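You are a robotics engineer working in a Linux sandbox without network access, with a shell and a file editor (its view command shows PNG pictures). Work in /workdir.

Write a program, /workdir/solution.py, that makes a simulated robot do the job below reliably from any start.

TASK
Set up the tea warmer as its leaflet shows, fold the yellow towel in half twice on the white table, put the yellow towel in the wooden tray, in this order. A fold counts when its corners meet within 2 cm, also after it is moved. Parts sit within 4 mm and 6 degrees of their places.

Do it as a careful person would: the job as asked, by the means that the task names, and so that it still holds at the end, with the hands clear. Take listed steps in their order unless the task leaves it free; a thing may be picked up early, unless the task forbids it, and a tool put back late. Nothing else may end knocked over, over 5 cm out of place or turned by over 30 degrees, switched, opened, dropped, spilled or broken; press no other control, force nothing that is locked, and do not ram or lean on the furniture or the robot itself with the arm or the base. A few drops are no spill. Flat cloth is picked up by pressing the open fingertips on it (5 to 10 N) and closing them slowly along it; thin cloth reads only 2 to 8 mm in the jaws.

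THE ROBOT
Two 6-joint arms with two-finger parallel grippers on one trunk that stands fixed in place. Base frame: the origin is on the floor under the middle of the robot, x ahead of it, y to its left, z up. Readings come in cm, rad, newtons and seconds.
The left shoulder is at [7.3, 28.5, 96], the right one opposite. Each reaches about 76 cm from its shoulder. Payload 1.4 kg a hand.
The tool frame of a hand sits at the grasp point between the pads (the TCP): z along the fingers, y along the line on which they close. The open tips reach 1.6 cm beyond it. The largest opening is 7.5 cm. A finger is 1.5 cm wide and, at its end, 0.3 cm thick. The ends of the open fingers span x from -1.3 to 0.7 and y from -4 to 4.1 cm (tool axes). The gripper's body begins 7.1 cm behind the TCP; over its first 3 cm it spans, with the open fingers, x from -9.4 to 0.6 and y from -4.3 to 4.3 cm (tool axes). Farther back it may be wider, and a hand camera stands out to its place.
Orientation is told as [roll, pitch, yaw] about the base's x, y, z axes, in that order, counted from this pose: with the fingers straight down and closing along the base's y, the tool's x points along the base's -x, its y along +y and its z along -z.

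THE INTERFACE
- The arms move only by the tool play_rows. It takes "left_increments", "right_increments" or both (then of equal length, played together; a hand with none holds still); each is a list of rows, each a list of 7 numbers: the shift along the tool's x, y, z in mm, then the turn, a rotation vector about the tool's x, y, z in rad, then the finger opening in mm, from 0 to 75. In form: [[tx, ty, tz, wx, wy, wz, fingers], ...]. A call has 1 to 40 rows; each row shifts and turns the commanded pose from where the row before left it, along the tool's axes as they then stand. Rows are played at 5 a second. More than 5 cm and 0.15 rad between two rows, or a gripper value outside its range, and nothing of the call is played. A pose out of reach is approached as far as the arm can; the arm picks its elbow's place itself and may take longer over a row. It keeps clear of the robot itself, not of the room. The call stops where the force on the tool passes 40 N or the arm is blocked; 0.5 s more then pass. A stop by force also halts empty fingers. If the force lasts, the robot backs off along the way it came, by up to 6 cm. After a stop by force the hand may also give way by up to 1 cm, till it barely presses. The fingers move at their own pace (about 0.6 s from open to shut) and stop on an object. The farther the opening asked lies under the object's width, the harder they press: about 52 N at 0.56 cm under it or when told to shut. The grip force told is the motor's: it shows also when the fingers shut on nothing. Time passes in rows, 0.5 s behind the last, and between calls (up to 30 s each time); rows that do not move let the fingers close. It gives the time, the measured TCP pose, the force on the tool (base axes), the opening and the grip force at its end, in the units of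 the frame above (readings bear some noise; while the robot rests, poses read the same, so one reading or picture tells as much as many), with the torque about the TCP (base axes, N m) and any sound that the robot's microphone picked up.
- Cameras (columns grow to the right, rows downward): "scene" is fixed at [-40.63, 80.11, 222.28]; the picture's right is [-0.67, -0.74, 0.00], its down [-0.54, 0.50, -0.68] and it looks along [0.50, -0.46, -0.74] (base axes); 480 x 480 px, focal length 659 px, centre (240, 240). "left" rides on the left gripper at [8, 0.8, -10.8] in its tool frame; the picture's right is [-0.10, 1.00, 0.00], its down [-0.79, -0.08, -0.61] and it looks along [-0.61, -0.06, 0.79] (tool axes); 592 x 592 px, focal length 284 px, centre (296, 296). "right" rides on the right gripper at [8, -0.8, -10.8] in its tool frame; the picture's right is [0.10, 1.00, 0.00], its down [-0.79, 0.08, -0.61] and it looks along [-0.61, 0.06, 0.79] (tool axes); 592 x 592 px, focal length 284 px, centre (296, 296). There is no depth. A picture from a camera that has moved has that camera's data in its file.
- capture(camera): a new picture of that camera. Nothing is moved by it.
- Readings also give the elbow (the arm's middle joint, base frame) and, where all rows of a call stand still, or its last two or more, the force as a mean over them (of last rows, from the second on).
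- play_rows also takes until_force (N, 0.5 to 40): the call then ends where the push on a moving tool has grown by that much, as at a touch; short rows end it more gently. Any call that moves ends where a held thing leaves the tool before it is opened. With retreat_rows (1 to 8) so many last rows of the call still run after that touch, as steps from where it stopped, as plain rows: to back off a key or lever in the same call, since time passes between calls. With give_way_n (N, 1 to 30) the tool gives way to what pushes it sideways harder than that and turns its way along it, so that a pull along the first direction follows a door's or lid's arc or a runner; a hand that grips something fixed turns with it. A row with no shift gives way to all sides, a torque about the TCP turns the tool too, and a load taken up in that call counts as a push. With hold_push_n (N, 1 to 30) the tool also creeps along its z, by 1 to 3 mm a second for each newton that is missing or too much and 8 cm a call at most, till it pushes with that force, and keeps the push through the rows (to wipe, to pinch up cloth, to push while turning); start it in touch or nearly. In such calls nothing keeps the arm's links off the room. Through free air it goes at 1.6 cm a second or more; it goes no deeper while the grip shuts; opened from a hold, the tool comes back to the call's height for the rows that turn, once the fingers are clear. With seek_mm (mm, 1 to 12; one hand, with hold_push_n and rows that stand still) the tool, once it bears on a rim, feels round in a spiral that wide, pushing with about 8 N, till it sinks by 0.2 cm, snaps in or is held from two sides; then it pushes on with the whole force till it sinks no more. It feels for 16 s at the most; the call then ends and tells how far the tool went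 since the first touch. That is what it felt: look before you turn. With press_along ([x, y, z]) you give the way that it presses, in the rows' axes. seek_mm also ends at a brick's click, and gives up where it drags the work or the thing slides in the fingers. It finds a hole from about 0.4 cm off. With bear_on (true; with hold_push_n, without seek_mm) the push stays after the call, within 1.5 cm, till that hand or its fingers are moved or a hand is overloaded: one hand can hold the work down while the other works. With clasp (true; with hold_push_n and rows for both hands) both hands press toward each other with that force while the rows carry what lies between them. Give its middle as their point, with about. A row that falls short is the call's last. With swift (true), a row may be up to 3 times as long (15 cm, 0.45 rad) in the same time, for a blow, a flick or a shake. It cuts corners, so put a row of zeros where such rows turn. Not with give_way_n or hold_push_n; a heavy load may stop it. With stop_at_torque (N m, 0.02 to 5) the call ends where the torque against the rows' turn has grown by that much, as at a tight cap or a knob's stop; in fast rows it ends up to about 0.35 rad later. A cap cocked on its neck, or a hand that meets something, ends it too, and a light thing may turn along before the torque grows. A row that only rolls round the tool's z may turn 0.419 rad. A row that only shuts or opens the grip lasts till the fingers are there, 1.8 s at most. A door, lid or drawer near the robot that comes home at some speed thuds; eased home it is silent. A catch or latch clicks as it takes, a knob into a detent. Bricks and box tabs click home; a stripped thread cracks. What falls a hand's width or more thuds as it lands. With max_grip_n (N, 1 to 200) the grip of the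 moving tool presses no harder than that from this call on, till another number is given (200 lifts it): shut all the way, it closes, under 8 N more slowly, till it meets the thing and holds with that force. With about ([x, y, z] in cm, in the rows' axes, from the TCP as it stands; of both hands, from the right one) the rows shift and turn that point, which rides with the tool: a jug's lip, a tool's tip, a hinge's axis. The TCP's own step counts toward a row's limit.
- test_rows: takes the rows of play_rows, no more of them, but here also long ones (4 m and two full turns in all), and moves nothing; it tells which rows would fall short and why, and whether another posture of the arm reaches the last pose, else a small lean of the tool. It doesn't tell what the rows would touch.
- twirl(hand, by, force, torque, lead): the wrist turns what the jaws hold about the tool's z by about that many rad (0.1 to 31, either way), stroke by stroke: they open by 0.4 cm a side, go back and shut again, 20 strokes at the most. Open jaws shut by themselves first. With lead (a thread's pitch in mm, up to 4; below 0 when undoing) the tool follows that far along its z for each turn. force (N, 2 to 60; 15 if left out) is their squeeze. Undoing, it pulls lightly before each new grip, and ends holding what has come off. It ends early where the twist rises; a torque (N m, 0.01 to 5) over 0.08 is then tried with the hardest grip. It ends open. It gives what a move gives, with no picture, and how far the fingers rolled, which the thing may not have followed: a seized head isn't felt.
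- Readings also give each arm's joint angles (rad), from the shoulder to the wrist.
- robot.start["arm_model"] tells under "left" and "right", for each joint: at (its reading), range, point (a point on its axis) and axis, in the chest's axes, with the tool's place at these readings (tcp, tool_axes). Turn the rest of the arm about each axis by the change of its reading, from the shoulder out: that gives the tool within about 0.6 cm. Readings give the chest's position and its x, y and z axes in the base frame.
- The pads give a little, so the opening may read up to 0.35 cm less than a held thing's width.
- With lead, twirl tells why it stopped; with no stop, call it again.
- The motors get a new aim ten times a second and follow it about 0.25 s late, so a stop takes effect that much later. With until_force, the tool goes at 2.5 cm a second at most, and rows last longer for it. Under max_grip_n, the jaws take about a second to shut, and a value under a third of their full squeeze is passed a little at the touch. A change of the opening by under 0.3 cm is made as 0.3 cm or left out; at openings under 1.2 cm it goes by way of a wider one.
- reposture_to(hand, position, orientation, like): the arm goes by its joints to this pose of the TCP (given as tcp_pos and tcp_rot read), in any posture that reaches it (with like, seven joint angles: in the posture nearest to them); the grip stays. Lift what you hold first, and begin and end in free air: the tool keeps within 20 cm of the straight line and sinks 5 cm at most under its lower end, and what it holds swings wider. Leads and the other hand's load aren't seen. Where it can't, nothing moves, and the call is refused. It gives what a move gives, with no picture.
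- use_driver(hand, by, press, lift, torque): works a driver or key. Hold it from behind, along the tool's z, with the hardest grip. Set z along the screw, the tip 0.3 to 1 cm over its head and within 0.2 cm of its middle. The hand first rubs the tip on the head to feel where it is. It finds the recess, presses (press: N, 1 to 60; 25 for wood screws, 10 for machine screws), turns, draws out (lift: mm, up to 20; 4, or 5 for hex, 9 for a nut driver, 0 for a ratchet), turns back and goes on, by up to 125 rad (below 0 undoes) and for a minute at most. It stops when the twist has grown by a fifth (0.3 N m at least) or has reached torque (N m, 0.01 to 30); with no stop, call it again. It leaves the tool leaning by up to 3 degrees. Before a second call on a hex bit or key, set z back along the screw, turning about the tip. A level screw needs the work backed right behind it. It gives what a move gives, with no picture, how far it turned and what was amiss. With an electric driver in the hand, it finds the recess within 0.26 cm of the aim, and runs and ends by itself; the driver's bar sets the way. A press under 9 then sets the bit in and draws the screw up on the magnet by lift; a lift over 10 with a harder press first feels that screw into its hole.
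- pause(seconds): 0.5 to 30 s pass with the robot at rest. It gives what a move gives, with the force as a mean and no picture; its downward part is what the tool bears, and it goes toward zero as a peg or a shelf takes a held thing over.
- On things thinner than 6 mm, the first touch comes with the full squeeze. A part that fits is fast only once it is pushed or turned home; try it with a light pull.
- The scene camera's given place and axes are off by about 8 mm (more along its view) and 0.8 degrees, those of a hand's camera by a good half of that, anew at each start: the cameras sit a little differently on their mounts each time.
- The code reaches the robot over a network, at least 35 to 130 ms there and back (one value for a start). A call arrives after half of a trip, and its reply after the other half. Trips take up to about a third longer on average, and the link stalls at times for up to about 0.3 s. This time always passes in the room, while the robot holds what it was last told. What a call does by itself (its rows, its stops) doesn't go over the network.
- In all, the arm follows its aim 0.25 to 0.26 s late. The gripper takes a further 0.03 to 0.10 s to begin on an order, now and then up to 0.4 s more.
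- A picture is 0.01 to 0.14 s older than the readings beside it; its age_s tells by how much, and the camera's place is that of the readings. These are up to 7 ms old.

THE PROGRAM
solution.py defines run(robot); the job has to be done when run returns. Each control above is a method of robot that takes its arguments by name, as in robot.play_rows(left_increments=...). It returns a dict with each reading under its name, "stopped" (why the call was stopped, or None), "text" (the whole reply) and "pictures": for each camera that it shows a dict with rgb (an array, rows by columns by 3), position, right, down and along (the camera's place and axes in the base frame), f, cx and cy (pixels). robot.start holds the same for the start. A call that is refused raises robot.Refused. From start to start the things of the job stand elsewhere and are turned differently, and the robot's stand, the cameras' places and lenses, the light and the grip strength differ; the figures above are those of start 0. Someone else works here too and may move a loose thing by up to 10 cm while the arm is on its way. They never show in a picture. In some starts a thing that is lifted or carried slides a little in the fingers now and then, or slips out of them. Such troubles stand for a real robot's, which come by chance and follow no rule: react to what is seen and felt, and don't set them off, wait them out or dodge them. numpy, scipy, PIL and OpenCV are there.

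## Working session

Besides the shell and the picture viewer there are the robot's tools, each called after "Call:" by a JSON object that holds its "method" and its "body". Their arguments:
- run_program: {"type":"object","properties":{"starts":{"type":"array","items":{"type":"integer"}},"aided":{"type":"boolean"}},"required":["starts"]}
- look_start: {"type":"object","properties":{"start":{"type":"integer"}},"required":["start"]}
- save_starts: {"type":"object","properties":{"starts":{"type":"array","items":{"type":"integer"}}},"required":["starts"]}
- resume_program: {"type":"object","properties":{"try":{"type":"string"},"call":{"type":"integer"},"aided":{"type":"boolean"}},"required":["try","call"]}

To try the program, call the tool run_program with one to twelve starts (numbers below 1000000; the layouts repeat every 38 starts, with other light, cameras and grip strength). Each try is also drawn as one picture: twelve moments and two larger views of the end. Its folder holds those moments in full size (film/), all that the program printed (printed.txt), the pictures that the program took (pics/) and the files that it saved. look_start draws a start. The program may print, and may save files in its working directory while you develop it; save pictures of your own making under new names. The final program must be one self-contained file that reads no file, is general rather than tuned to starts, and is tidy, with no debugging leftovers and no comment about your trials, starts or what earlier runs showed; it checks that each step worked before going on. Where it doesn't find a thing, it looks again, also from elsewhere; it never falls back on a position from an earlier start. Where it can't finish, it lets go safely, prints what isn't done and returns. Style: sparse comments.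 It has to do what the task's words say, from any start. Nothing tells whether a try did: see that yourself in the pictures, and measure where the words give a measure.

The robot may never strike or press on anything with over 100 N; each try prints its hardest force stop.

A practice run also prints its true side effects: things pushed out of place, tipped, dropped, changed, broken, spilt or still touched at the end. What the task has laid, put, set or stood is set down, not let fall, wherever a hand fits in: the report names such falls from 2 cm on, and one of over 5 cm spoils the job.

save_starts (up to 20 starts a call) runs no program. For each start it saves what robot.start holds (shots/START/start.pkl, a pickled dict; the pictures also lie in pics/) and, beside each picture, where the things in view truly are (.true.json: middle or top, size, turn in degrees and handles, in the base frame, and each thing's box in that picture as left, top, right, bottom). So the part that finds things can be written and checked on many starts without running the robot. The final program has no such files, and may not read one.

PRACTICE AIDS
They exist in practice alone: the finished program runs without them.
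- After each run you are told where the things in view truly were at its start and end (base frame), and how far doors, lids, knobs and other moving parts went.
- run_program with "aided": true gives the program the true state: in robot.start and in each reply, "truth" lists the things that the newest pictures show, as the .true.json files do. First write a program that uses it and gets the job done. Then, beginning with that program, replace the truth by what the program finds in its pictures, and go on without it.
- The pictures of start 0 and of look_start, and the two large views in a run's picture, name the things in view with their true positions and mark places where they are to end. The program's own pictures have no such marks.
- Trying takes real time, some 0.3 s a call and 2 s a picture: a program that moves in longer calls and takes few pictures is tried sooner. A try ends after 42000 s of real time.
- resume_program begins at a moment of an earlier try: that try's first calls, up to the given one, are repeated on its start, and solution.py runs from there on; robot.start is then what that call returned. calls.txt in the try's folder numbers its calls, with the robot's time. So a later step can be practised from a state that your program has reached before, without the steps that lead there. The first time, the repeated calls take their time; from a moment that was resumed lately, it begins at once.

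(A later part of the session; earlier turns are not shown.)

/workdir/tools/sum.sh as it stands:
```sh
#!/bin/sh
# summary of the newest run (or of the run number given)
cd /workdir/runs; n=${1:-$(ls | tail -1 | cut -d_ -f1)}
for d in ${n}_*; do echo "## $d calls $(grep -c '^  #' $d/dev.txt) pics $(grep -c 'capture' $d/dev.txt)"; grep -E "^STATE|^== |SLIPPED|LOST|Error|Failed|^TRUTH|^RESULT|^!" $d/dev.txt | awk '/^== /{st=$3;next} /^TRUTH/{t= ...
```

Call:
{"method": "run_program", "body": {"starts": [2,12,8], "aided": true}}

```text
start 2: the program ran to its end; ended at 48 s after 29 calls; force stops 0; side effects: none; picture: runs/020_start2/film.png
truly, at the start (base frame, cm): green tea warmer middle [54.0, -24.5, 76.5], turned -45.0 degrees; tealight middle [42.3, -26.7, 74.8], turned -85.0 degrees; cross grate middle [37.0, -39.5, 74.6], turned -41.0 degrees; green teapot middle [51.7, -51.4, 78.4], turned -172.0 degrees; ginger piece middle [34.2, -28.8, 74.8], turned -87.0 degrees; steel infuser middle [51.6, -36.6, 77.0], turned -94.0 degrees; blooming tea ball middle [39.9, -19.5, 76.0], turned -99.0 degrees; green teapot lid middle [35.8, -56.7, 75.9], turned -76.0 degrees; yellow towel middle [51.5, 2.9, 74.1], its own corners [[35.4, 21.2, 74.2], [36.6, -15.0, 74.3], [66.7, -14.9, 74.1], [65.5, 21.4, 74.1]], 100% lying open; white table top [56.5, -8.0, 74.0], turned -90.0 degrees; towel tray top [52.9, 33.0, 74.5], turned -1.0 degrees; little dish middle [39.9, -19.5, 74.6], turned -99.0 degrees; gingerbread roof middle [31.5, -80.5, 75.2], turned 0.0 degrees; lower tree half middle [45.5, -76.1, 78.7], turned -90.0 degrees; gingerbread fence middle [40.5, -80.5, 76.9], turned -90.0 degrees; wooden tray middle [52.9, 33.0, 75.2], turned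 -1.0 degrees
truly, at the end (base frame, cm): green tea warmer middle [54.0, -24.5, 76.5], turned -45.0 degrees; tealight middle [42.3, -26.7, 74.8], turned -85.0 degrees; cross grate middle [37.0, -39.5, 74.6], turned -41.0 degrees; green teapot middle [51.7, -51.4, 78.4], turned -172.0 degrees; ginger piece middle [34.2, -28.8, 74.8], turned -87.0 degrees; steel infuser middle [51.6, -36.6, 77.0], turned -94.0 degrees; blooming tea ball middle [39.9, -19.5, 76.0], turned -99.0 degrees; green teapot lid middle [35.8, -56.7, 75.9], turned -76.0 degrees; yellow towel middle [51.5, 2.9, 74.1], its own corners [[35.4, 21.2, 74.2], [36.6, -15.0, 74.3], [66.7, -14.9, 74.1], [65.5, 21.4, 74.1]], 100% lying open; white table top [56.5, -8.0, 74.0], turned -90.0 degrees; towel tray top [52.9, 33.0, 74.5], turned -1.0 degrees; little dish middle [39.9, -19.5, 74.6], turned -99.0 degrees
survey
    raise Failed('cannot see the whole towel')
<run_path>.Failed: cannot see the whole towel

start 12: the program ran to its end; ended at 47 s after 29 calls; force stops 0; side effects: none; picture: runs/020_start12/film.png
truly, at the start (base frame, cm): green tea warmer middle [44.0, -24.5, 76.5], turned -45.0 degrees; tealight middle [32.3, -27.3, 74.8], turned -89.0 degrees; cross grate middle [28.0, -36.6, 74.6], turned -45.0 degrees; green teapot middle [41.5, -46.5, 78.4], turned 179.0 degrees; ginger piece middle [23.8, -34.6, 74.8], turned -93.0 degrees; steel infuser middle [43.0, -35.5, 77.0], turned -90.0 degrees; blooming tea ball middle [27.8, -19.6, 76.0], turned -93.0 degrees; green teapot lid middle [25.7, -55.0, 75.9], turned -112.0 degrees; yellow towel middle [41.5, 2.9, 74.1], its own corners [[25.4, 21.2, 74.2], [26.6, -15.0, 74.3], [56.7, -14.9, 74.1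], [55.5, 21.4, 74.1]], 100% lying open; white table top [46.5, -8.0, 74.0], turned -90.0 degrees; towel tray top [44.8, 32.6, 74.5], turned 0.0 degrees; little dish middle [27.8, -19.6, 74.6], turned -93.0 degrees; teapot leaflet middle [63.9, -38.0, 85.4], turned -90.0 degrees; wooden tray middle [44.8, 32.6, 75.2], turned 0.0 degrees
truly, at the end (base frame, cm): green tea warmer middle [44.0, -24.5, 76.5], turned -45.0 degrees; tealight middle [32.3, -27.3, 74.8], turned -89.0 degrees; cross grate middle [28.0, -36.6, 74.6], turned -45.0 degrees; green teapot middle [41.5, -46.5, 78.4], turned 179.0 degrees; ginger piece middle [23.8, -34.6, 74.8], turned -93.0 degrees; steel infuser middle [43.0, -35.5, 77.0], turned -90.0 degrees; blooming tea ball middle [27.8, -19.6, 76.0], turned -93.0 degrees; green teapot lid middle [25.7, -55.0, 75.9], turned -112.0 degrees; yellow towel middle [41.5, 2.9, 74.1], its own corners [[25.4, 21.2, 74.2], [26.6, -15.0, 74.3], [56.7, -14.9, 74.1], [55.5, 21.4, 74.1]], 100% lying open; white table top [46.5, -8.0, 74.0], turned -90.0 degrees; towel tray top [44.8, 32.6, 74.5], turned 0.0 degrees; little dish middle [27.8, -19.6, 74.6], turned -93.0 degrees; teapot leaflet middle [63.9, -38.0, 85.4], turned -90.0 degrees; lower tree half middle [35.5, -76.1, 78.7], turned -90.0 degrees; wooden tray middle [44.8, 32.6, 75.2], turned 0.0 degrees
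survey
    raise Failed('cannot see the whole towel')
<run_path>.Failed: cannot see the whole towel

start 8: the program ran to its end; ended at 49 s after 29 calls; force stops 0; side effects: none; picture: runs/020_start8/film.png
truly, at the start (base frame, cm): green tea warmer middle [59.0, -29.5, 76.5], turned -45.0 degrees; tealight middle [46.9, -35.2, 74.8], turned -94.0 degrees; cross grate middle [44.0, -43.0, 74.6], turned -45.0 degrees; green teapot middle [59.1, -52.1, 78.4], turned -179.0 degrees; ginger piece middle [39.8, -36.9, 74.8], turned -99.0 degrees; steel infuser middle [58.0, -40.5, 77.0], turned -90.0 degrees; blooming tea ball middle [40.7, -27.6, 76.0], turned -101.0 degrees; green teapot lid middle [41.6, -58.0, 75.9], turned -88.0 degrees; yellow towel middle [56.5, -2.1, 74.1], its own corners [[40.4, 16.2, 74.2], [41.6, -20.0, 74.3], [71.7, -19.9, 74.1], [70.5, 16.4, 74.1]], 100% lying open; white table top [61.5, -13.0, 74.0], turned -90.0 degrees; towel tray top [57.9, 28.1, 74.5], turned 2.0 degrees; little dish middle [40.7, -27.6, 74.6], turned -101.0 degrees; wooden tray middle [57.9, 28.1, 75.2], turned 2.0 degrees
truly, at the end (base frame, cm): green tea warmer middle [59.0, -29.5, 76.5], turned -45.0 degrees; tealight middle [46.9, -35.2, 74.8], turned -94.0 degrees; cross grate middle [44.0, -43.0, 74.6], turned -45.0 degrees; green teapot middle [59.1, -52.1, 78.4], turned -179.0 degrees; ginger piece middle [39.8, -36.9, 74.8], turned -99.0 degrees; steel infuser middle [58.0, -40.5, 77.0], turned -90.0 degrees; blooming tea ball middle [40.7, -27.6, 76.0], turned -101.0 degrees; green teapot lid middle [41.6, -58.0, 75.9], turned -88.0 degrees; yellow towel middle [56.5, -2.1, 74.1], its own corners [[40.4, 16.2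, 74.2], [41.6, -20.0, 74.3], [71.7, -19.9, 74.1], [70.5, 16.4, 74.1]], 100% lying open; white table top [61.5, -13.0, 74.0], turned -90.0 degrees; towel tray top [57.9, 28.1, 74.5], turned 2.0 degrees; little dish middle [40.7, -27.6, 74.6], turned -101.0 degrees; wooden tray middle [57.9, 28.1, 75.2], turned 2.0 degrees
survey
    raise Failed('cannot see the whole towel')
<run_path>.Failed: cannot see the whole towel
```

```bash
cd /workdir; tools/sum.sh
```

```text
## 020_start12 calls 29 pics 14
:     raise Failed('cannot see the whole towel')
: <run_path>.Failed: cannot see the whole towel

## 020_start2 calls 29 pics 14
:     raise Failed('cannot see the whole towel')
: <run_path>.Failed: cannot see the whole towel

## 020_start8 calls 29 pics 14
:     raise Failed('cannot see the whole towel')
: <run_path>.Failed: cannot see the whole towel
```

```bash
cd /workdir && wc -l src/*.py dev/*.py tools/* && cat src/a_core.py
```

```text
   227 src/a_core.py
   180 src/b_shapes.py
   406 src/c_vision.py
   127 src/d_motion.py
   318 src/e_tea.py
    72 src/f_cloth.py
   239 src/g_towel.py
     9 dev/a1.py
    13 dev/a2.py
    17 dev/a3.py
    29 dev/a4.py
    32 dev/b1.py
    23 dev/b2.py
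    14 dev/c1.py
    16 dev/c2.py
    20 dev/f1.py
    42 dev/f2.py
   177 dev/fit0.py
    24 dev/g1.py
    29 dev/lab.py
    34 dev/lib0.py
    65 dev/rec.py
    12 dev/t1.py
    28 dev/t2.py
    15 dev/t3.py
    23 dev/t4.py
    21 dev/x1.py
    11 dev/x2.py
    21 dev/x3.py
    22 dev/x4.py
    19 dev/x5.py
    30 dev/x6.py
    14 dev/x7.py
     8 dev/x8.py
    28 dev/x_simple.py
     2 tools/build.sh
    18 tools/common.py
    26 tools/dv.py
     5 tools/ed.py
     2 tools/emb.py
    19 tools/mont.py
    23 tools/pm.py
     3 tools/rb.sh
     6 tools/recs.py
     4 tools/sum.sh
  2473 total
"""Sets up the tea warmer, folds the towel twice and lays it in the tray. Lengths are in cm."""
from collections import namedtuple

import cv2
import numpy as np
from scipy import ndimage
from scipy.interpolate import CubicSpline
from scipy.spatial import ConvexHull, cKDTree
from scipy.spatial.transform import Rotation as Rot

TABLE = 74.0  # the world frame is tied to the table top; the hand cameras find how far off the arms read it
UP = np.array([0.0, 0.0, 1.0])
DOWNWARD = np.diag([-1.0, 1.0, -1.0])
norm = np.linalg.norm


class Failed(Exception):
    pass


class Slipped(Exception):
    pass


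class Moved(Exception):
    pass


# ---------------------------------------------------------------- poses

def pose(p, R=np.eye(3)):
    T = np.eye(4)
    T[:3, :3], T[:3, 3] = R, p
    return T


def turn(v):
    return Rot.from_rotvec(v).as_matrix()


def turn_of(R):
    return Rot.from_matrix(R).as_rotvec()


def apply(T, X):
    return np.asarray(X, float) @ T[:3, :3].T + T[:3, 3]


def inv(T):
    return pose(-T[:3, :3].T @ T[:3, 3], T[:3, :3].T)


def nudged(T, e):
    """T shifted by e[:3] and turned about its own origin by e[3:], in base axes."""
    return pose(T[:3, 3] + e[:3], turn(e[3:]) @ T[:3, :3])


def shifted(T, d):
    return pose(T[:3, 3] + d, T[:3, :3])


def gap(A, B):
    """The nudge that takes A to B."""
    return np.r_[B[:3, 3] - A[:3, 3], turn_of(B[:3, :3] @ A[:3, :3].T)]


def raised(T, dz):
    return shifted(T, UP * dz)


def between(A, B, step=2.5):
    g = gap(A, B)
    n = int(max(norm(g[:3]) / step, norm(g[3:]) / 0.2)) + 1
    return [nudged(A, g * (i + 1) / n) for i in range(n)]


def aim(p, yaw=0.0, lean=0.0, roll=0.0):
    """Tool pose in degrees; lean tips the fingers away from the hand's camera."""
    return pose(p, Rot.from_euler('xyz', [roll, -lean, yaw], degrees=True).as_matrix() @ DOWNWARD)


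def yaw_of(T):
    return np.degrees(np.arctan2(T[1, 0], T[0, 0]))


def hand_yaw(T):
    return np.degrees(np.arctan2(-T[0, 1], T[1, 1]))


def tilt_of(T):
    return np.degrees(np.arccos(min(1.0, T[2, 2])))


def wrap(angle, period=360.0):
    return (angle + period / 2) % period - period / 2


def heading(yaw):
    return np.array([np.cos(np.radians(yaw)), np.sin(np.radians(yaw)), 0.0])


def unit(v):
    return v / np.maximum(norm(v, axis=-1, keepdims=True), 1e-9)


# ---------------------------------------------------------------- arms

class Arm:
    """Kinematics of one arm, and a linear model of how far the tool lies from its reading."""

    MASSES = (1.0, 0.8, 0.4, 0.75)
    # Spread of: tool offset, joint offsets, joint sag per N m, base height, and what is left over at a posture.
    SPREAD = np.r_[[0.25] * 3, np.radians([1.5, 1.5, 3.0]), np.radians([1.0, 1.5, 1.5, 1.5, 1.5, 3.0]),
                   np.radians([0.01, 0.2, 0.3, 0.7, 1.5, 1.5]), 0.7, [0.1] * 3, np.radians([0.3] * 3)]

    def __init__(self, start, side):
        model = start['arm_model'][side]
        self.side = side
        self.sign = 1.0 if side == 'left' else -1.0
        self.joints = [j for j, (low, high) in enumerate(model['range']) if high > low]
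        chest = pose(start['chest position'], np.array(start['chest axes']).T)
        self.at = np.array(model['at'])[self.joints]
        self.low, self.high = np.array(model['range'])[self.joints].T
        self.axes = unit(np.array(model['axis'])[self.joints]) @ chest[:3, :3].T
        self.points = apply(chest, np.array(model['point'])[self.joints])
        self.tool = chest @ pose(model['tcp'], turn(turn_of(np.array(model['tool_axes']).T)))
        self.opening, self.held, self.thing = 7.5, None, None
        self.load, self.load_at = 0.0, np.zeros(3)
        self.errors = np.zeros(len(self.SPREAD))
        self.mount = self.white = None
        self.read(start)

    def read(self, reply):
        side = self.side
        self.q = np.array(reply[side + '_joint angles'])[self.joints]
        self.reading = pose(reply[side + '_tcp_pos'], Rot.from_euler('xyz', reply[side + '_tcp_rot']).as_matrix() @ DOWNWARD)
        self.force = np.array(reply[side + '_force'])
        self.width = reply[side + '_width']
        self.error_terms = self.sensitivity(self.q)

    @property
    def pose(self):
        return nudged(self.reading, self.error_terms @ self.errors)

    def persistence(self, q):
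        """The share of the leftover error at the present posture that also holds at q."""
        return np.exp(-norm(q - self.q) / 0.5 - 0.02)

    def commands(self, poses):
        """The readings at which the tool truly has these poses."""
        postures = self.inverse([nudged(T, -self.error_terms @ self.errors) for T in poses])[0]
        return [nudged(T, -self.sensitivity(q) @ np.r_[self.errors[:-6], self.errors[-6:] * self.persistence(q)])
                for T, q in zip(poses, postures)]

    def room(self, poses):
        return self.inverse([nudged(T, -self.error_terms @ self.errors) for T in poses])[1]

    def body_room(self, poses):
        """How far the camera and the hand's corners stay from the robot's own platform and shoulders."""
        marks = [(8, 0.8 * self.sign, -10.8), (0.6, 5, -8), (0.6, -5, -8)]
        X = abs(np.array([apply(nudged(T, -self.error_terms @ self.errors), marks) for T in poses]))
        platform = norm(np.maximum(X - [14.8, 44, 82.8], 0), axis=2)
        shoulder = norm(X[..., :2] - [6, 30], axis=2) - 4.4
        return (np.minimum(platform, shoulder) - [4.3, 2.7, 2.7]).min(1)

    def bearing(self, p):
        x, y = p[:2] - self.points[0, :2]
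        return np.degrees(np.arctan2(y, x))

    def within_reach(self, poses, pivot=np.zeros(3)):
        """The poses, leant outward or inward as far as the arm needs."""
        poses = list(poses)
        for _ in range(10):
            leans = np.where(self.body_room(poses) < 0.3, -0.06, 0.08 * (self.room(poses) < 0.04))
            if not leans.any():
                break
            axes = [heading(self.bearing(T[:3, 3]) * (lean > 0) - 90) * lean for T, lean in zip(poses, leans)]
            poses = [nudged(T @ pose(pivot), np.r_[0, 0, 0, axis]) @ pose(-pivot) for T, axis in zip(poses, axes)]
        return poses

    def forward(self, q):
        n = len(q)
        R, t = np.tile(np.eye(3), (n, 1, 1)), np.zeros((n, 3))
        axes, points = np.zeros((n, 6, 3)), np.zeros((n, 6, 3))
        for j, (a, p) in enumerate(zip(self.axes, self.points)):
            axes[:, j], points[:, j] = R @ a, R @ p + t
            R = R @ turn(np.outer(q[:, j] - self.at[j], a))
            t = points[:, j] - R @ p
        tcp = R @ self.tool[:3, 3] + t
        jacobian = np.concatenate([np.cross(axes, tcp[:, None] - points), axes], 2).transpose(0, 2, 1)
        return tcp, R @ self.tool[:3, :3], jacobian, axes, points

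    def inverse(self, poses):
        """Joint angles for the poses, and the room (rad) left to the limits; negative when out of reach."""
        T = np.array(poses)
        offset = T[:, :2, 3] - self.points[0, :2]
        q = np.tile([0.0, 0.5, 1.4, 0.9, 1.57, 0.0], (len(T), 1))
        q[:, 0] = np.arctan2(offset[:, 1], offset[:, 0]) * self.axes[0, 2]
        weight = np.repeat([0.1, 1.0], 3)
        for _ in range(22):
            tcp, R, J = self.forward(q)[:3]
            e = np.c_[T[:, :3, 3] - tcp, turn_of(T[:, :3, :3] @ R.transpose(0, 2, 1))] * weight
            J = J * weight[:, None]
            Jt = J.transpose(0, 2, 1)
            step = np.linalg.solve(Jt @ J + 0.003 * np.eye(6), Jt @ e[..., None])[..., 0]
            step /= np.maximum(1.0, abs(step).max(1, keepdims=True) / 0.4)
            q = np.clip(q + step, self.low - [0, 0, -0.1, 0.5, 0, 1.2], self.high + [0, 0, 0, 0.5, 0, 1.2])
        room = np.minimum(q - self.low - [0, 0, 0.2, 0, 0.3, 0], self.high - q - [0, 0, 0, 0, 0.3, 0]).min(1)
        return q, np.where(norm(e, axis=1) < 0.01, room, -1.0)

    def sensitivity(self, q):
        """Nudge of the true tool pose per unit of each error term."""
        tcp, R, J, axes, points = (v[0] for v in self.forward(q[None]))
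        weights = zip(self.MASSES + (self.load,), (*points[2:5], points[5] + 4 * R[:, 2], tcp + R @ self.load_at), (2, 3, 4, 6, 6))
        torque = sum(m * 0.098 * (axes * np.cross(UP, x - points)).sum(1) * (np.arange(6) < k) for m, x, k in weights)
        return np.c_[np.kron(np.eye(2), R), J, J * torque, np.eye(6)[:, 2], np.eye(6)]


def rows_between(start, stops, openings, counts):
    rows = []
    for stop, opening, n in zip(stops, openings, counts):
        R, step = start[:3, :3], gap(start, stop) / n
        for _ in range(n):
            rows.append([*map(float, R.T @ step[:3] * 10), *map(float, R.T @ step[3:]), float(opening * 10)])
            R = turn(step[3:]) @ R
        start = stop
    return rows
```

```bash
cd /workdir && cat src/f_cloth.py src/g_towel.py
```

```text
# ---------------------------------------------------------------- seeing the towel

MAP_ORIGIN, MAP_STEP, MAP_SHAPE = np.array([15.0, -45.0]), 0.15, (440, 720)


def map_points(cells):
    return MAP_ORIGIN + np.asarray(cells) * MAP_STEP


def disc(radius):
    size = 2 * int(radius / MAP_STEP) + 1
    return cv2.getStructuringElement(cv2.MORPH_ELLIPSE, (size, size))


def morph(mask, operation, radius):
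    return cv2.morphologyEx(mask.astype(np.uint8), operation, disc(radius)) > 0


def largest(mask):
    labels = ndimage.label(mask)[0]
    return mask & (labels == np.argmax(np.bincount(labels.ravel(), mask.ravel())))


class Plan:
    """A picture laid on a level plane, rows along x and columns along y, with the towel marked."""

    def __init__(self, view, free, z):
        u, depth = view.project(np.insert(map_points(np.moveaxis(np.indices(MAP_SHAPE), 0, -1)), 2, z, axis=-1))
        self.seen = (depth > 1) & lookup(free, u, False)
        self.image = cv2.GaussianBlur(cv2.remap(view.image, (u - 0.5).astype(np.float32), None, cv2.INTER_LINEAR), (0, 0), 0.8)
        r, g, b = cv2.split(self.image)
        level = (r + g + b) / 3
        self.seen &= level > 0.2
        yellow, red = (np.where(self.seen, v / (level + 0.05), 1).astype(np.float32) for v in ((r + g) / 2 - b, r - g))
        yellow, red = (v - cv2.erode(cv2.blur(v, (5, 5)), disc(2.2)) for v in (yellow, red))
        other = morph(self.seen & ((red > 0.55 * yellow + 0.08) | (g - r > 0.12 * level)), cv2.MORPH_OPEN, 0.2)
        yellow *= self.seen & ~morph(other, cv2.MORPH_DILATE, 0.4)
        crossings = morph(yellow > 0.36, cv2.MORPH_OPEN, 0.2)
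        near = largest(morph(crossings, cv2.MORPH_DILATE, 2.2))
        stripes = morph(near & (yellow > 0.13), cv2.MORPH_OPEN, 0.2)
        self.cloth = largest(morph(morph(stripes, cv2.MORPH_CLOSE, 0.3), cv2.MORPH_CLOSE, 2.5))
        self.yellow = yellow

    def at(self, mask, points):
        cells = np.round((points - MAP_ORIGIN) / MAP_STEP).astype(int)
        return mask[tuple(np.moveaxis(np.clip(cells, 0, np.array(MAP_SHAPE) - 1), -1, 0))]

    def edge(self, point, outward, half=2.0, span=7.0):
        """How far outward of the point the cloth ends; None where that is hidden."""
        steps = np.arange(-span, span, 0.1)
        lines = point + np.arange(-half, half + 0.1, 0.25)[:, None, None] * outward[::-1] * [1, -1] + steps[:, None] * outward
        cloth, seen = self.at(self.cloth, lines), self.at(self.seen, lines)
        last = len(steps) - 1 - cloth[:, ::-1].argmax(1)
        ends = [steps[j] for i, j in enumerate(last) if j < len(steps) - 6 and seen[i, max(j - 3, 0):j + 6].all()]
        return np.percentile(ends, 70) + 0.05 if len(ends) > 4 else None

    def box(self):
        """Near left, near right, far right and far left corner of the rectangle round the cloth."""
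        box = cv2.boxPoints(cv2.minAreaRect(map_points(np.argwhere(self.cloth)).astype(np.float32)))
        return box[[np.argmax(box @ way) for way in ((-1, 1), (-1, -1), (1, -1), (1, 1))]].astype(float)

    def corner(self, corners, i, span=4.0):
        """Corner i of a rough outline as the picture shows it; None where it is hidden."""
        point, axes = corners[i], unit(corners[i] - corners[[i - 1, i - 3]])
        for _ in range(2):
            beyond = [self.edge(point - 2.6 * other, outward, 2.0, span) for outward, other in (axes, axes[::-1])]
            if None in beyond:
                return None
            point = point + beyond @ axes
        return point


# ---------------------------------------------------------------- the towel

TOWEL_SEARCH_POSES = [(42, 28, 101, 0, 20), (44, 16, 98, -25, 25), (38, 2, 98, -30, 15), (38, 34, 96, 25, 15),
                      (48, 40, 98, 10, 30), (30, 20, 100, 0, 0)]
# Opening of the fingers, how far inside the edge the inner one presses, and how far ahead the edge lands when let go.
Pinch = namedtuple('Pinch', 'opening inset flap')
ONE_LAYER, TWO_LAYERS, FOUR_LAYERS = Pinch(3.0, 3.5, 3.5), Pinch(4.2, 3.6, 3.6), Pinch(5.0, 4.0, 3.0)


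def tip_pose(tip, yaw, lean):
    return aim(tip - aim(0, yaw, lean)[:3, :3] @ FINGERTIP, yaw, lean)


def tip_of(arm):
    return apply(arm.pose, FINGERTIP)


def on_table(p, height=0.0):
    return np.r_[p[:2], TABLE + height]


def bearing_of(v):
    return np.degrees(np.arctan2(v[1], v[0]))


def arc(start, end, shares, landing):
    """Fingertip places on the way over a fold."""
    rise = 0.45 * norm(end - start)
    return [on_table(start + (end - start) * (0.35 * s + 0.65 * np.sin(np.pi / 2 * s) ** 2), rise * np.sin(np.pi * s) + landing * s)
            for s in shares]


class Towel:
    def __init__(self, worker):
        self.worker, self.world, self.tray = worker, worker.world, worker.things['tray']
        self.left, self.right = worker.arms
        self.corners = None

    # -- seeing

    def see(self, arm, height=0.15):
        view = self.worker.look(arm)
        if arm is self.left and (self.tray.pose is None or self.tray in view.lost and view.sizes[self.tray] > 60):
            self.world.find(view, arm, self.tray, (25, 0), (78, 68))
        plan = Plan(view, self.world.rendering(view, arm, self.world.known())[1] == 0, TABLE + height)
        debug_plan(self, plan)
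        return plan

    def find(self):
        arm, largest_area = self.left, 0
        for count, (x, y, z, yaw, lean) in enumerate(TOWEL_SEARCH_POSES):
            if count >= 4 and self.tray.pose is not None and self.corners is not None:
                return
            self.worker.travel(arm, aim((x, y, z), yaw, lean))
            plan = self.see(arm)
            arm.opening = 0.0
            if plan.cloth.sum() > max(largest_area, 3000):
                self.corners, largest_area = plan.box(), plan.cloth.sum()
        if self.tray.pose is None or self.corners is None:
            raise Failed('cannot find the ' + ('tray' if self.tray.pose is None else 'towel'))

    def survey(self, height=0.15):
        """Measures the towel's outline from above."""
        arm = self.left
        arm.opening = 0.0
        for yaw in (0, -20, 20, 0):
            distance = 14 + 0.65 * norm(self.corners[0] - self.corners[2])
            self.worker.travel(arm, self.worker.viewpoint(arm, on_table(self.corners.mean(0)), distance, yaw))
            plan = self.see(arm, height)
            if plan.cloth.sum() < 3000:
                self.find()
                continue
            self.corners = plan.box()
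            corners = [plan.corner(self.corners, i) for i in range(4)]
            if all(corner is not None for corner in corners):
                self.corners = np.array(corners)
                debug_corners(self, 'survey')
                return plan
        raise Failed('cannot see the whole towel')

    # -- handling

    def hand(self, arm, tips, yaw, lean):
        return arm.within_reach([tip_pose(tip, yaw, lean) for tip in tips], FINGERTIP)

    def close_on(self, arm, edge, outward, pinch, yaw, lean):
        """Presses the open fingertips on the cloth at an edge and shuts them."""
        worker = self.worker
        at = tip_pose(on_table(edge - outward * (pinch.inset - pinch.opening / 2)), yaw, lean)
        worker.move(arm, raised(at, 1.8), 2.0)
        worker.settle(arm, raised(at, 0.9), 0.2, 0.3, 2)
        worker.play({arm: [[0] * 6 + [10 * pinch.opening]] * 6}, hold_push_n=PRESS, press_along=(-arm.pose[2, :3]).tolist())
        touch = tip_of(arm)
        debug_picture(self, arm)
        worker.jaws(arm, *np.linspace(pinch.opening, 0, int(3 * pinch.opening))[1:], 0, 0, max_grip_n=200)
        log('RESULT pinch', arm.side, 'touch', (touch - apply(at, FINGERTIP)).round(1), 'moved', (tip_of(arm) - touch).round(1), 'width', arm.width)
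        debug_picture(self, arm)
        return arm.width > 0.1

    def pinch(self, arm, edge, outward, pinch, yaw, lean, corner=None, inset=0.0):
        """Takes hold of an edge near the given place, or that far along it from a corner."""
        for _ in range(3):
            arm.opening = pinch.opening
            self.worker.travel(arm, self.hand(arm, [on_table(edge - outward * 2, 6)], yaw, lean)[0])
            plan = self.see(arm)
            if corner is not None:
                side = outward[::-1] * [1, -1] * arm.sign
                edge = edge + side * ((plan.edge(edge + side * inset - outward * 3, side) or 0))
            beyond = plan.edge(edge, outward)
            log('   edge', edge, beyond)
            if beyond is None:
                return None
            edge = edge + outward * beyond
            if self.close_on(arm, edge, outward, pinch, yaw, lean):
                return edge
            self.worker.lift(arm, 2.5)
        return None

    def let_go(self, arms, forward):
        """Opens the fingers and brushes the pinched edge forward as they leave."""
        for arm in arms:
            arm.opening = 2.0
        self.worker.play({arm: [[0] * 6 + [w] for w in (8, 14, 20, 20)] for arm in arms})
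        for arm in arms:
            debug_picture(self, arm)
        steps = np.c_[np.outer((1.5, 2.0), forward), (1.2, 5.0)]
        self.worker.follow({arm: arm.within_reach([shifted(arm.pose, step) for step in steps], FINGERTIP) for arm in arms}, 1.0)

    def fold_tips(self, start, end, pull):
        back = unit(start - end) * pull
        return [on_table(start, 1.5), on_table(start + back, 2.5)] + arc(start + back, end + back, np.arange(1, 11) / 10, 0.7)

    def plan_first_fold(self):
        """Chooses how far the towel is first drawn toward the robot and how far from the corners the hands hold it."""
        C, best = self.corners, (np.inf, None)
        forward = unit(C[2] + C[3] - C[0] - C[1])
        across = forward[::-1] * [-1, 1]
        for pull in np.linspace(0, norm(C[3] - C[0]) / 2, 6):
            total, grips = pull / 6, {}
            for arm, near, far in ((self.left, 0, 3), (self.right, 1, 2)):
                options = []
                for inset, lean in [(inset, lean) for inset in (3.0, 5.0, 6.5, 8.0, 9.5, 11.0) for lean in (0, -10)]:
                    start, end = C[[near, far]] - across * arm.sign * inset + np.outer((1, -1), forward) * 3
                    yaw = bearing_of(forward) - 90 * arm.sign
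                    path = self.hand(arm, self.fold_tips(start, end, pull), yaw, lean)
                    room = self.world.clearance(path, 2.0).min()
                    tilt = np.degrees(np.arccos(-path[-1][2, 2]))
                    options.append((inset / 2 + max(tilt - 12, 0) / 4 - lean / 20 + 20 * max(1.2 - room, 0), inset, yaw, lean))
                    if room > 1.2:
                        break
                total += min(options)[0]
                grips[arm] = min(options)[1:]
            if total < best[0]:
                best = total, (pull, grips)
        log('RESULT plan', round(best[0], 1), round(best[1][0], 1), np.array(list(best[1][1].values())).ravel())
        return best[1]

    def first_fold(self):
        """Both hands lay the near edge on the far edge."""
        worker, C, pinch = self.worker, self.corners, ONE_LAYER
        pull, grips = self.plan_first_fold()
        forward = unit(C[2] + C[3] - C[0] - C[1])
        sides = {arm: forward[::-1] * [-1, 1] * arm.sign for arm in grips}
        near, far = {self.left: 0, self.right: 1}, {self.left: 3, self.right: 2}
        for arm, (inset, yaw, lean) in grips.items():
            if self.pinch(arm, C[near[arm]] - sides[arm] * inset, -forward, pinch, yaw, lean, near[arm], inset) is None:
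                raise Failed('cannot pinch the towel')
            if arm is self.left:
                worker.move(arm, raised(arm.pose, 0.3))
        debug_corners(self, 'pinched')
        starts = {arm: tip_of(arm)[:2] for arm in grips}

        def ends():
            return {arm: C[far[arm]] - sides[arm] * grips[arm][0] - forward * pinch.flap for arm in grips}

        def go(tips, speed=1.5):
            worker.follow({arm: self.hand(arm, tips[arm], *grips[arm][1:]) for arm in grips}, speed)
            log('   widths', self.left.width, self.right.width)

        go({arm: self.fold_tips(starts[arm], ends()[arm], pull)[:7] for arm in grips})
        C -= forward * pull
        for arm in grips:
            seen = self.see(arm).corner(C, far[arm], 6.0)
            log('   far corner', C[far[arm]], seen)
            C[far[arm]] = C[far[arm]] if seen is None else seen
        debug_corners(self, 'mid')
        go({arm: arc(starts[arm] - forward * pull, ends()[arm], np.arange(6, 11) / 10, 0.7) for arm in grips})
        go({arm: [on_table(ends()[arm], 0.7)] for arm in grips}, 0.5)
        log('RESULT landed', *[(tip_of(arm) - on_table(ends()[arm])).round(1) for arm in grips])
        for arm in grips:
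            debug_picture(self, arm)
        self.let_go(list(grips), forward)
        for arm in grips:
            debug_picture(self, arm)
        C[:2] = (C[:2] + C[:1:-1]) / 2
        worker.park(self.right)

    def second_fold(self):
        """The left hand lays the left edge on the right edge."""
        worker, arm, C, pinch = self.worker, self.left, self.corners, TWO_LAYERS
        left, right = (C[0] + C[3]) / 2, (C[1] + C[2]) / 2
        forward = unit(right - left)
        yaw, options = bearing_of(forward) + 90, []
        for pull in np.arange(0, norm(right - left) / 2 - 1, 2):
            for lean in range(-10, 31, 5):
                path = [tip_pose(tip, yaw, lean) for tip in self.fold_tips(left + forward * 2, right - forward * pinch.flap, pull)]
                trouble = (arm.room(path) < 0.04).sum() + (arm.body_room(path) < 0.8).sum() + (self.world.clearance(path[-4:], 4.0) < 1.5).sum()
                options.append((20 * trouble + pull / 2 + abs(lean - 5) / 2.5, pull, lean))
        _, pull, lean = min(options)
        log('RESULT plan2', np.round(min(options), 1))
        if self.pinch(arm, left, -forward, pinch, yaw, lean) is None:
            raise Failed('cannot pinch the towel')
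        start = tip_of(arm)[:2]
        tips = self.fold_tips(start, right - forward * pinch.flap, pull)
        tips[0][2] += 2
        tips[1][2] += 2.5
        worker.follow({arm: self.hand(arm, tips[:2], yaw, lean)}, 1.5)
        debug_picture(self, arm)
        worker.follow({arm: self.hand(arm, tips[2:7], yaw, lean)}, 1.5)
        C -= forward * pull
        plan = self.see(arm, 0.4)
        for i in (1, 2):
            seen = plan.corner(C, i, 6.0)
            log('   far corner', C[i], seen)
            C[i] = C[i] if seen is None else seen
        debug_corners(self, 'mid2')
        end = (C[1] + C[2]) / 2 - forward * pinch.flap
        worker.follow({arm: self.hand(arm, arc(start - forward * pull, end, np.arange(6, 11) / 10, 1.0), yaw, lean)}, 1.5)
        worker.move(arm, self.hand(arm, [on_table(end, 1.0)], yaw, lean)[0], 0.5)
        log('RESULT landed', (tip_of(arm) - on_table(end)).round(1), arm.width)
        debug_picture(self, arm)
        self.let_go([arm], forward)
        debug_picture(self, arm)
        C[[0, 3]] = (C[[0, 3]] + C[1:3]) / 2


PRESS = 6
```

```bash
cd /workdir && cat src/d_motion.py
```

```text
# ---------------------------------------------------------------- moving and looking

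class Worker:
    def __init__(self, robot):
        self.robot = robot
        self.left, self.right = self.arms = [Arm(robot.start, side) for side in ('left', 'right')]
        self.world = World(self.arms)
        self.things = self.world.things

    def play(self, rows, **options):
        reply = self.robot.play_rows(**{arm.side + '_increments': r for arm, r in rows.items()}, **options)
        for arm in self.arms:
            before = arm.q
            arm.read(reply)
            if arm in rows:
                self.world.arm_moved(arm, before)
        stopped = reply['stopped']
        if any(arm.held and (arm.width < 0.7 * arm.held or 'left the tool' in (stopped or '')) for arm in self.arms):
            raise Slipped
        return stopped

    def follow(self, paths, speed=4.0, **options):
        """Moves each arm through its list of poses, all in step. Gives the reason if the move was stopped."""
        paths = {arm: arm.commands(path) for arm, path in paths.items()}
        lengths = [[max(norm(g[:3]) / speed, norm(g[3:]) / min(0.12, 0.05 * speed)) for g in map(gap, [arm.reading] + path, path)]
                   for arm, path in paths.items()]
        counts = np.max(lengths, axis=0).astype(int) + 1
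        rows = {arm: rows_between(arm.reading, path, [arm.opening] * len(path), counts) for arm, path in paths.items()}
        for first in range(0, counts.sum(), 40):
            stopped = self.play({arm: r[first:first + 40] for arm, r in rows.items()}, **options)
            if stopped:
                return stopped
        return None

    def reaches(self, arm, T):
        rows = rows_between(arm.reading, arm.commands([raised(T, 3), raised(T, -0.3)]), [arm.opening] * 2, [1, 1])
        return 'row 2' not in self.robot.test_rows(**{arm.side + '_increments': rows})['text']

    def move(self, arm, T, speed=2.0, **options):
        return self.follow({arm: [T]}, speed, **options)

    def settle(self, arm, T, across=0.15, height=0.15, tries=4):
        """Trims the tool onto T. The last stretch always leads down, so that the joints' friction acts the same way."""
        for _ in range(tries):
            miss = gap(arm.pose, T)
            if norm(miss[:2]) < across and abs(miss[2]) < height and norm(miss[3:]) < 0.015:
                return
            bob = miss[2] > -0.5 and (miss[2] > height or norm(miss[:2]) > 0.25)
            self.follow({arm: [raised(T, 0.9), T] if bob else [T]}, 0.6)

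    def lift(self, arm, height, speed=1.5):
        self.move(arm, arm.within_reach([raised(arm.pose, height)])[0], speed)

    def jaws(self, arm, *openings, **options):
        arm.opening, arm.held, arm.thing = openings[-1], None, None
        return self.play({arm: [[0, 0, 0, 0, 0, 0, float(10 * w)] for w in openings]}, **options)

    def travel(self, arm, T):
        """Goes up, across and down to T, no higher than needed to pass the parts."""
        start, opening, held = arm.pose, max(arm.opening, arm.width), arm.thing
        for height in max(start[2, 3], T[2, 3]) + np.arange(0, 24, 1.5):
            over = [raised(start, height - start[2, 3]), raised(T, height - T[2, 3])]
            across = arm.within_reach(over[:1] + between(*over))
            if self.world.clearance(across, opening, held=held).min() > (2.4 if arm.load else 1.7):
                break
        path = across[:1] * 2 + across[2:-1:2] + across[-1:] * 2 + [T]
        stopped = self.follow({arm: path}, 2.5 if held else 4.9)
        log('   travel', arm.side, T[:3, 3], round(hand_yaw(T)), 'height', round(height, 1), 'miss', gap(arm.pose, T)[:3])
        return stopped

    def picture(self, arm):
        view = View(self.robot.capture(camera=arm.side)['pictures'][arm.side], arm.white)
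        arm.white = view.white
        if arm.mount is None:
            mount, quality = camera_mount(view, arm.reading, arm.width)
            log('   mount', arm.side, mount[:3, 3], quality)
            arm.mount = mount
        view.pose = arm.pose @ arm.mount
        return view

    def look(self, arm, *watched):
        """Fits all known parts in a new picture. Watched parts may have shifted a little."""
        world, view = self.world, self.picture(arm)
        for thing in watched:
            world.loosen(thing, 0.12)
        before = world.snapshot()
        met = world.fit(view, arm, world.known(), rough=True)
        view.edges_before = view.edges
        view.sizes = {thing: len(E) for thing, E in view.edges.items()}
        view.lost = [thing for thing in met if met[thing] < (0.6 if thing in watched else 0.45)]
        if view.lost:
            world.restore(before)
            for thing in sorted(view.lost, key=view.sizes.get, reverse=True):
                if view.sizes[thing] < 20:
                    break
                world.loosen(thing, 0.8)
                share = world.fit(view, arm, [t for t in world.known() if t is thing or t not in view.lost], True).get(thing, 0)
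                log('     wide', thing.name, round(met[thing], 2), round(share, 2))
                if share > 0.65:
                    view.lost.remove(thing)
                    found = thing.pose
                world.restore(before)
                if thing not in view.lost:
                    thing.pose = found
                    world.loosen(thing, 0.8)
                    before = world.snapshot()
            view.lost = [thing for thing in view.lost if met[thing] < 0.45]
            met = world.fit(view, arm, [thing for thing in world.known() if thing not in view.lost])
        view.met = met
        debug_look(self, arm, view)
        return view

    def viewpoint(self, arm, target, distance=24.0, yaw=0.0):
        """A pose from which the hand's camera sees the target clear of the fingers."""
        ahead = apply(arm.mount, distance * unit(np.array([0.0, -0.5, 1.0])))
        choices = [(y, lean) for y in range(-75, 76, 15) for lean in range(-10, 46, 5)]
        poses = [aim(target - aim(0, y, lean)[:3, :3] @ ahead, y, lean) for y, lean in choices]
        cost = np.array([abs(y - yaw) / 4 + abs(lean - 5) for y, lean in choices], float)
        cost += 1000 * (arm.room(poses) < 0.05) + 500 * (arm.body_room(poses) < 0.8)
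        order = np.argsort(cost)[:30]
        cost[order] += 300 * (self.world.clearance([poses[i] for i in order], 7.5) < 1.5)
        return poses[order[cost[order].argmin()]]

    def park(self, arm):
        self.travel(arm, aim((27, arm.sign * 40, 99), 0, 10))
```

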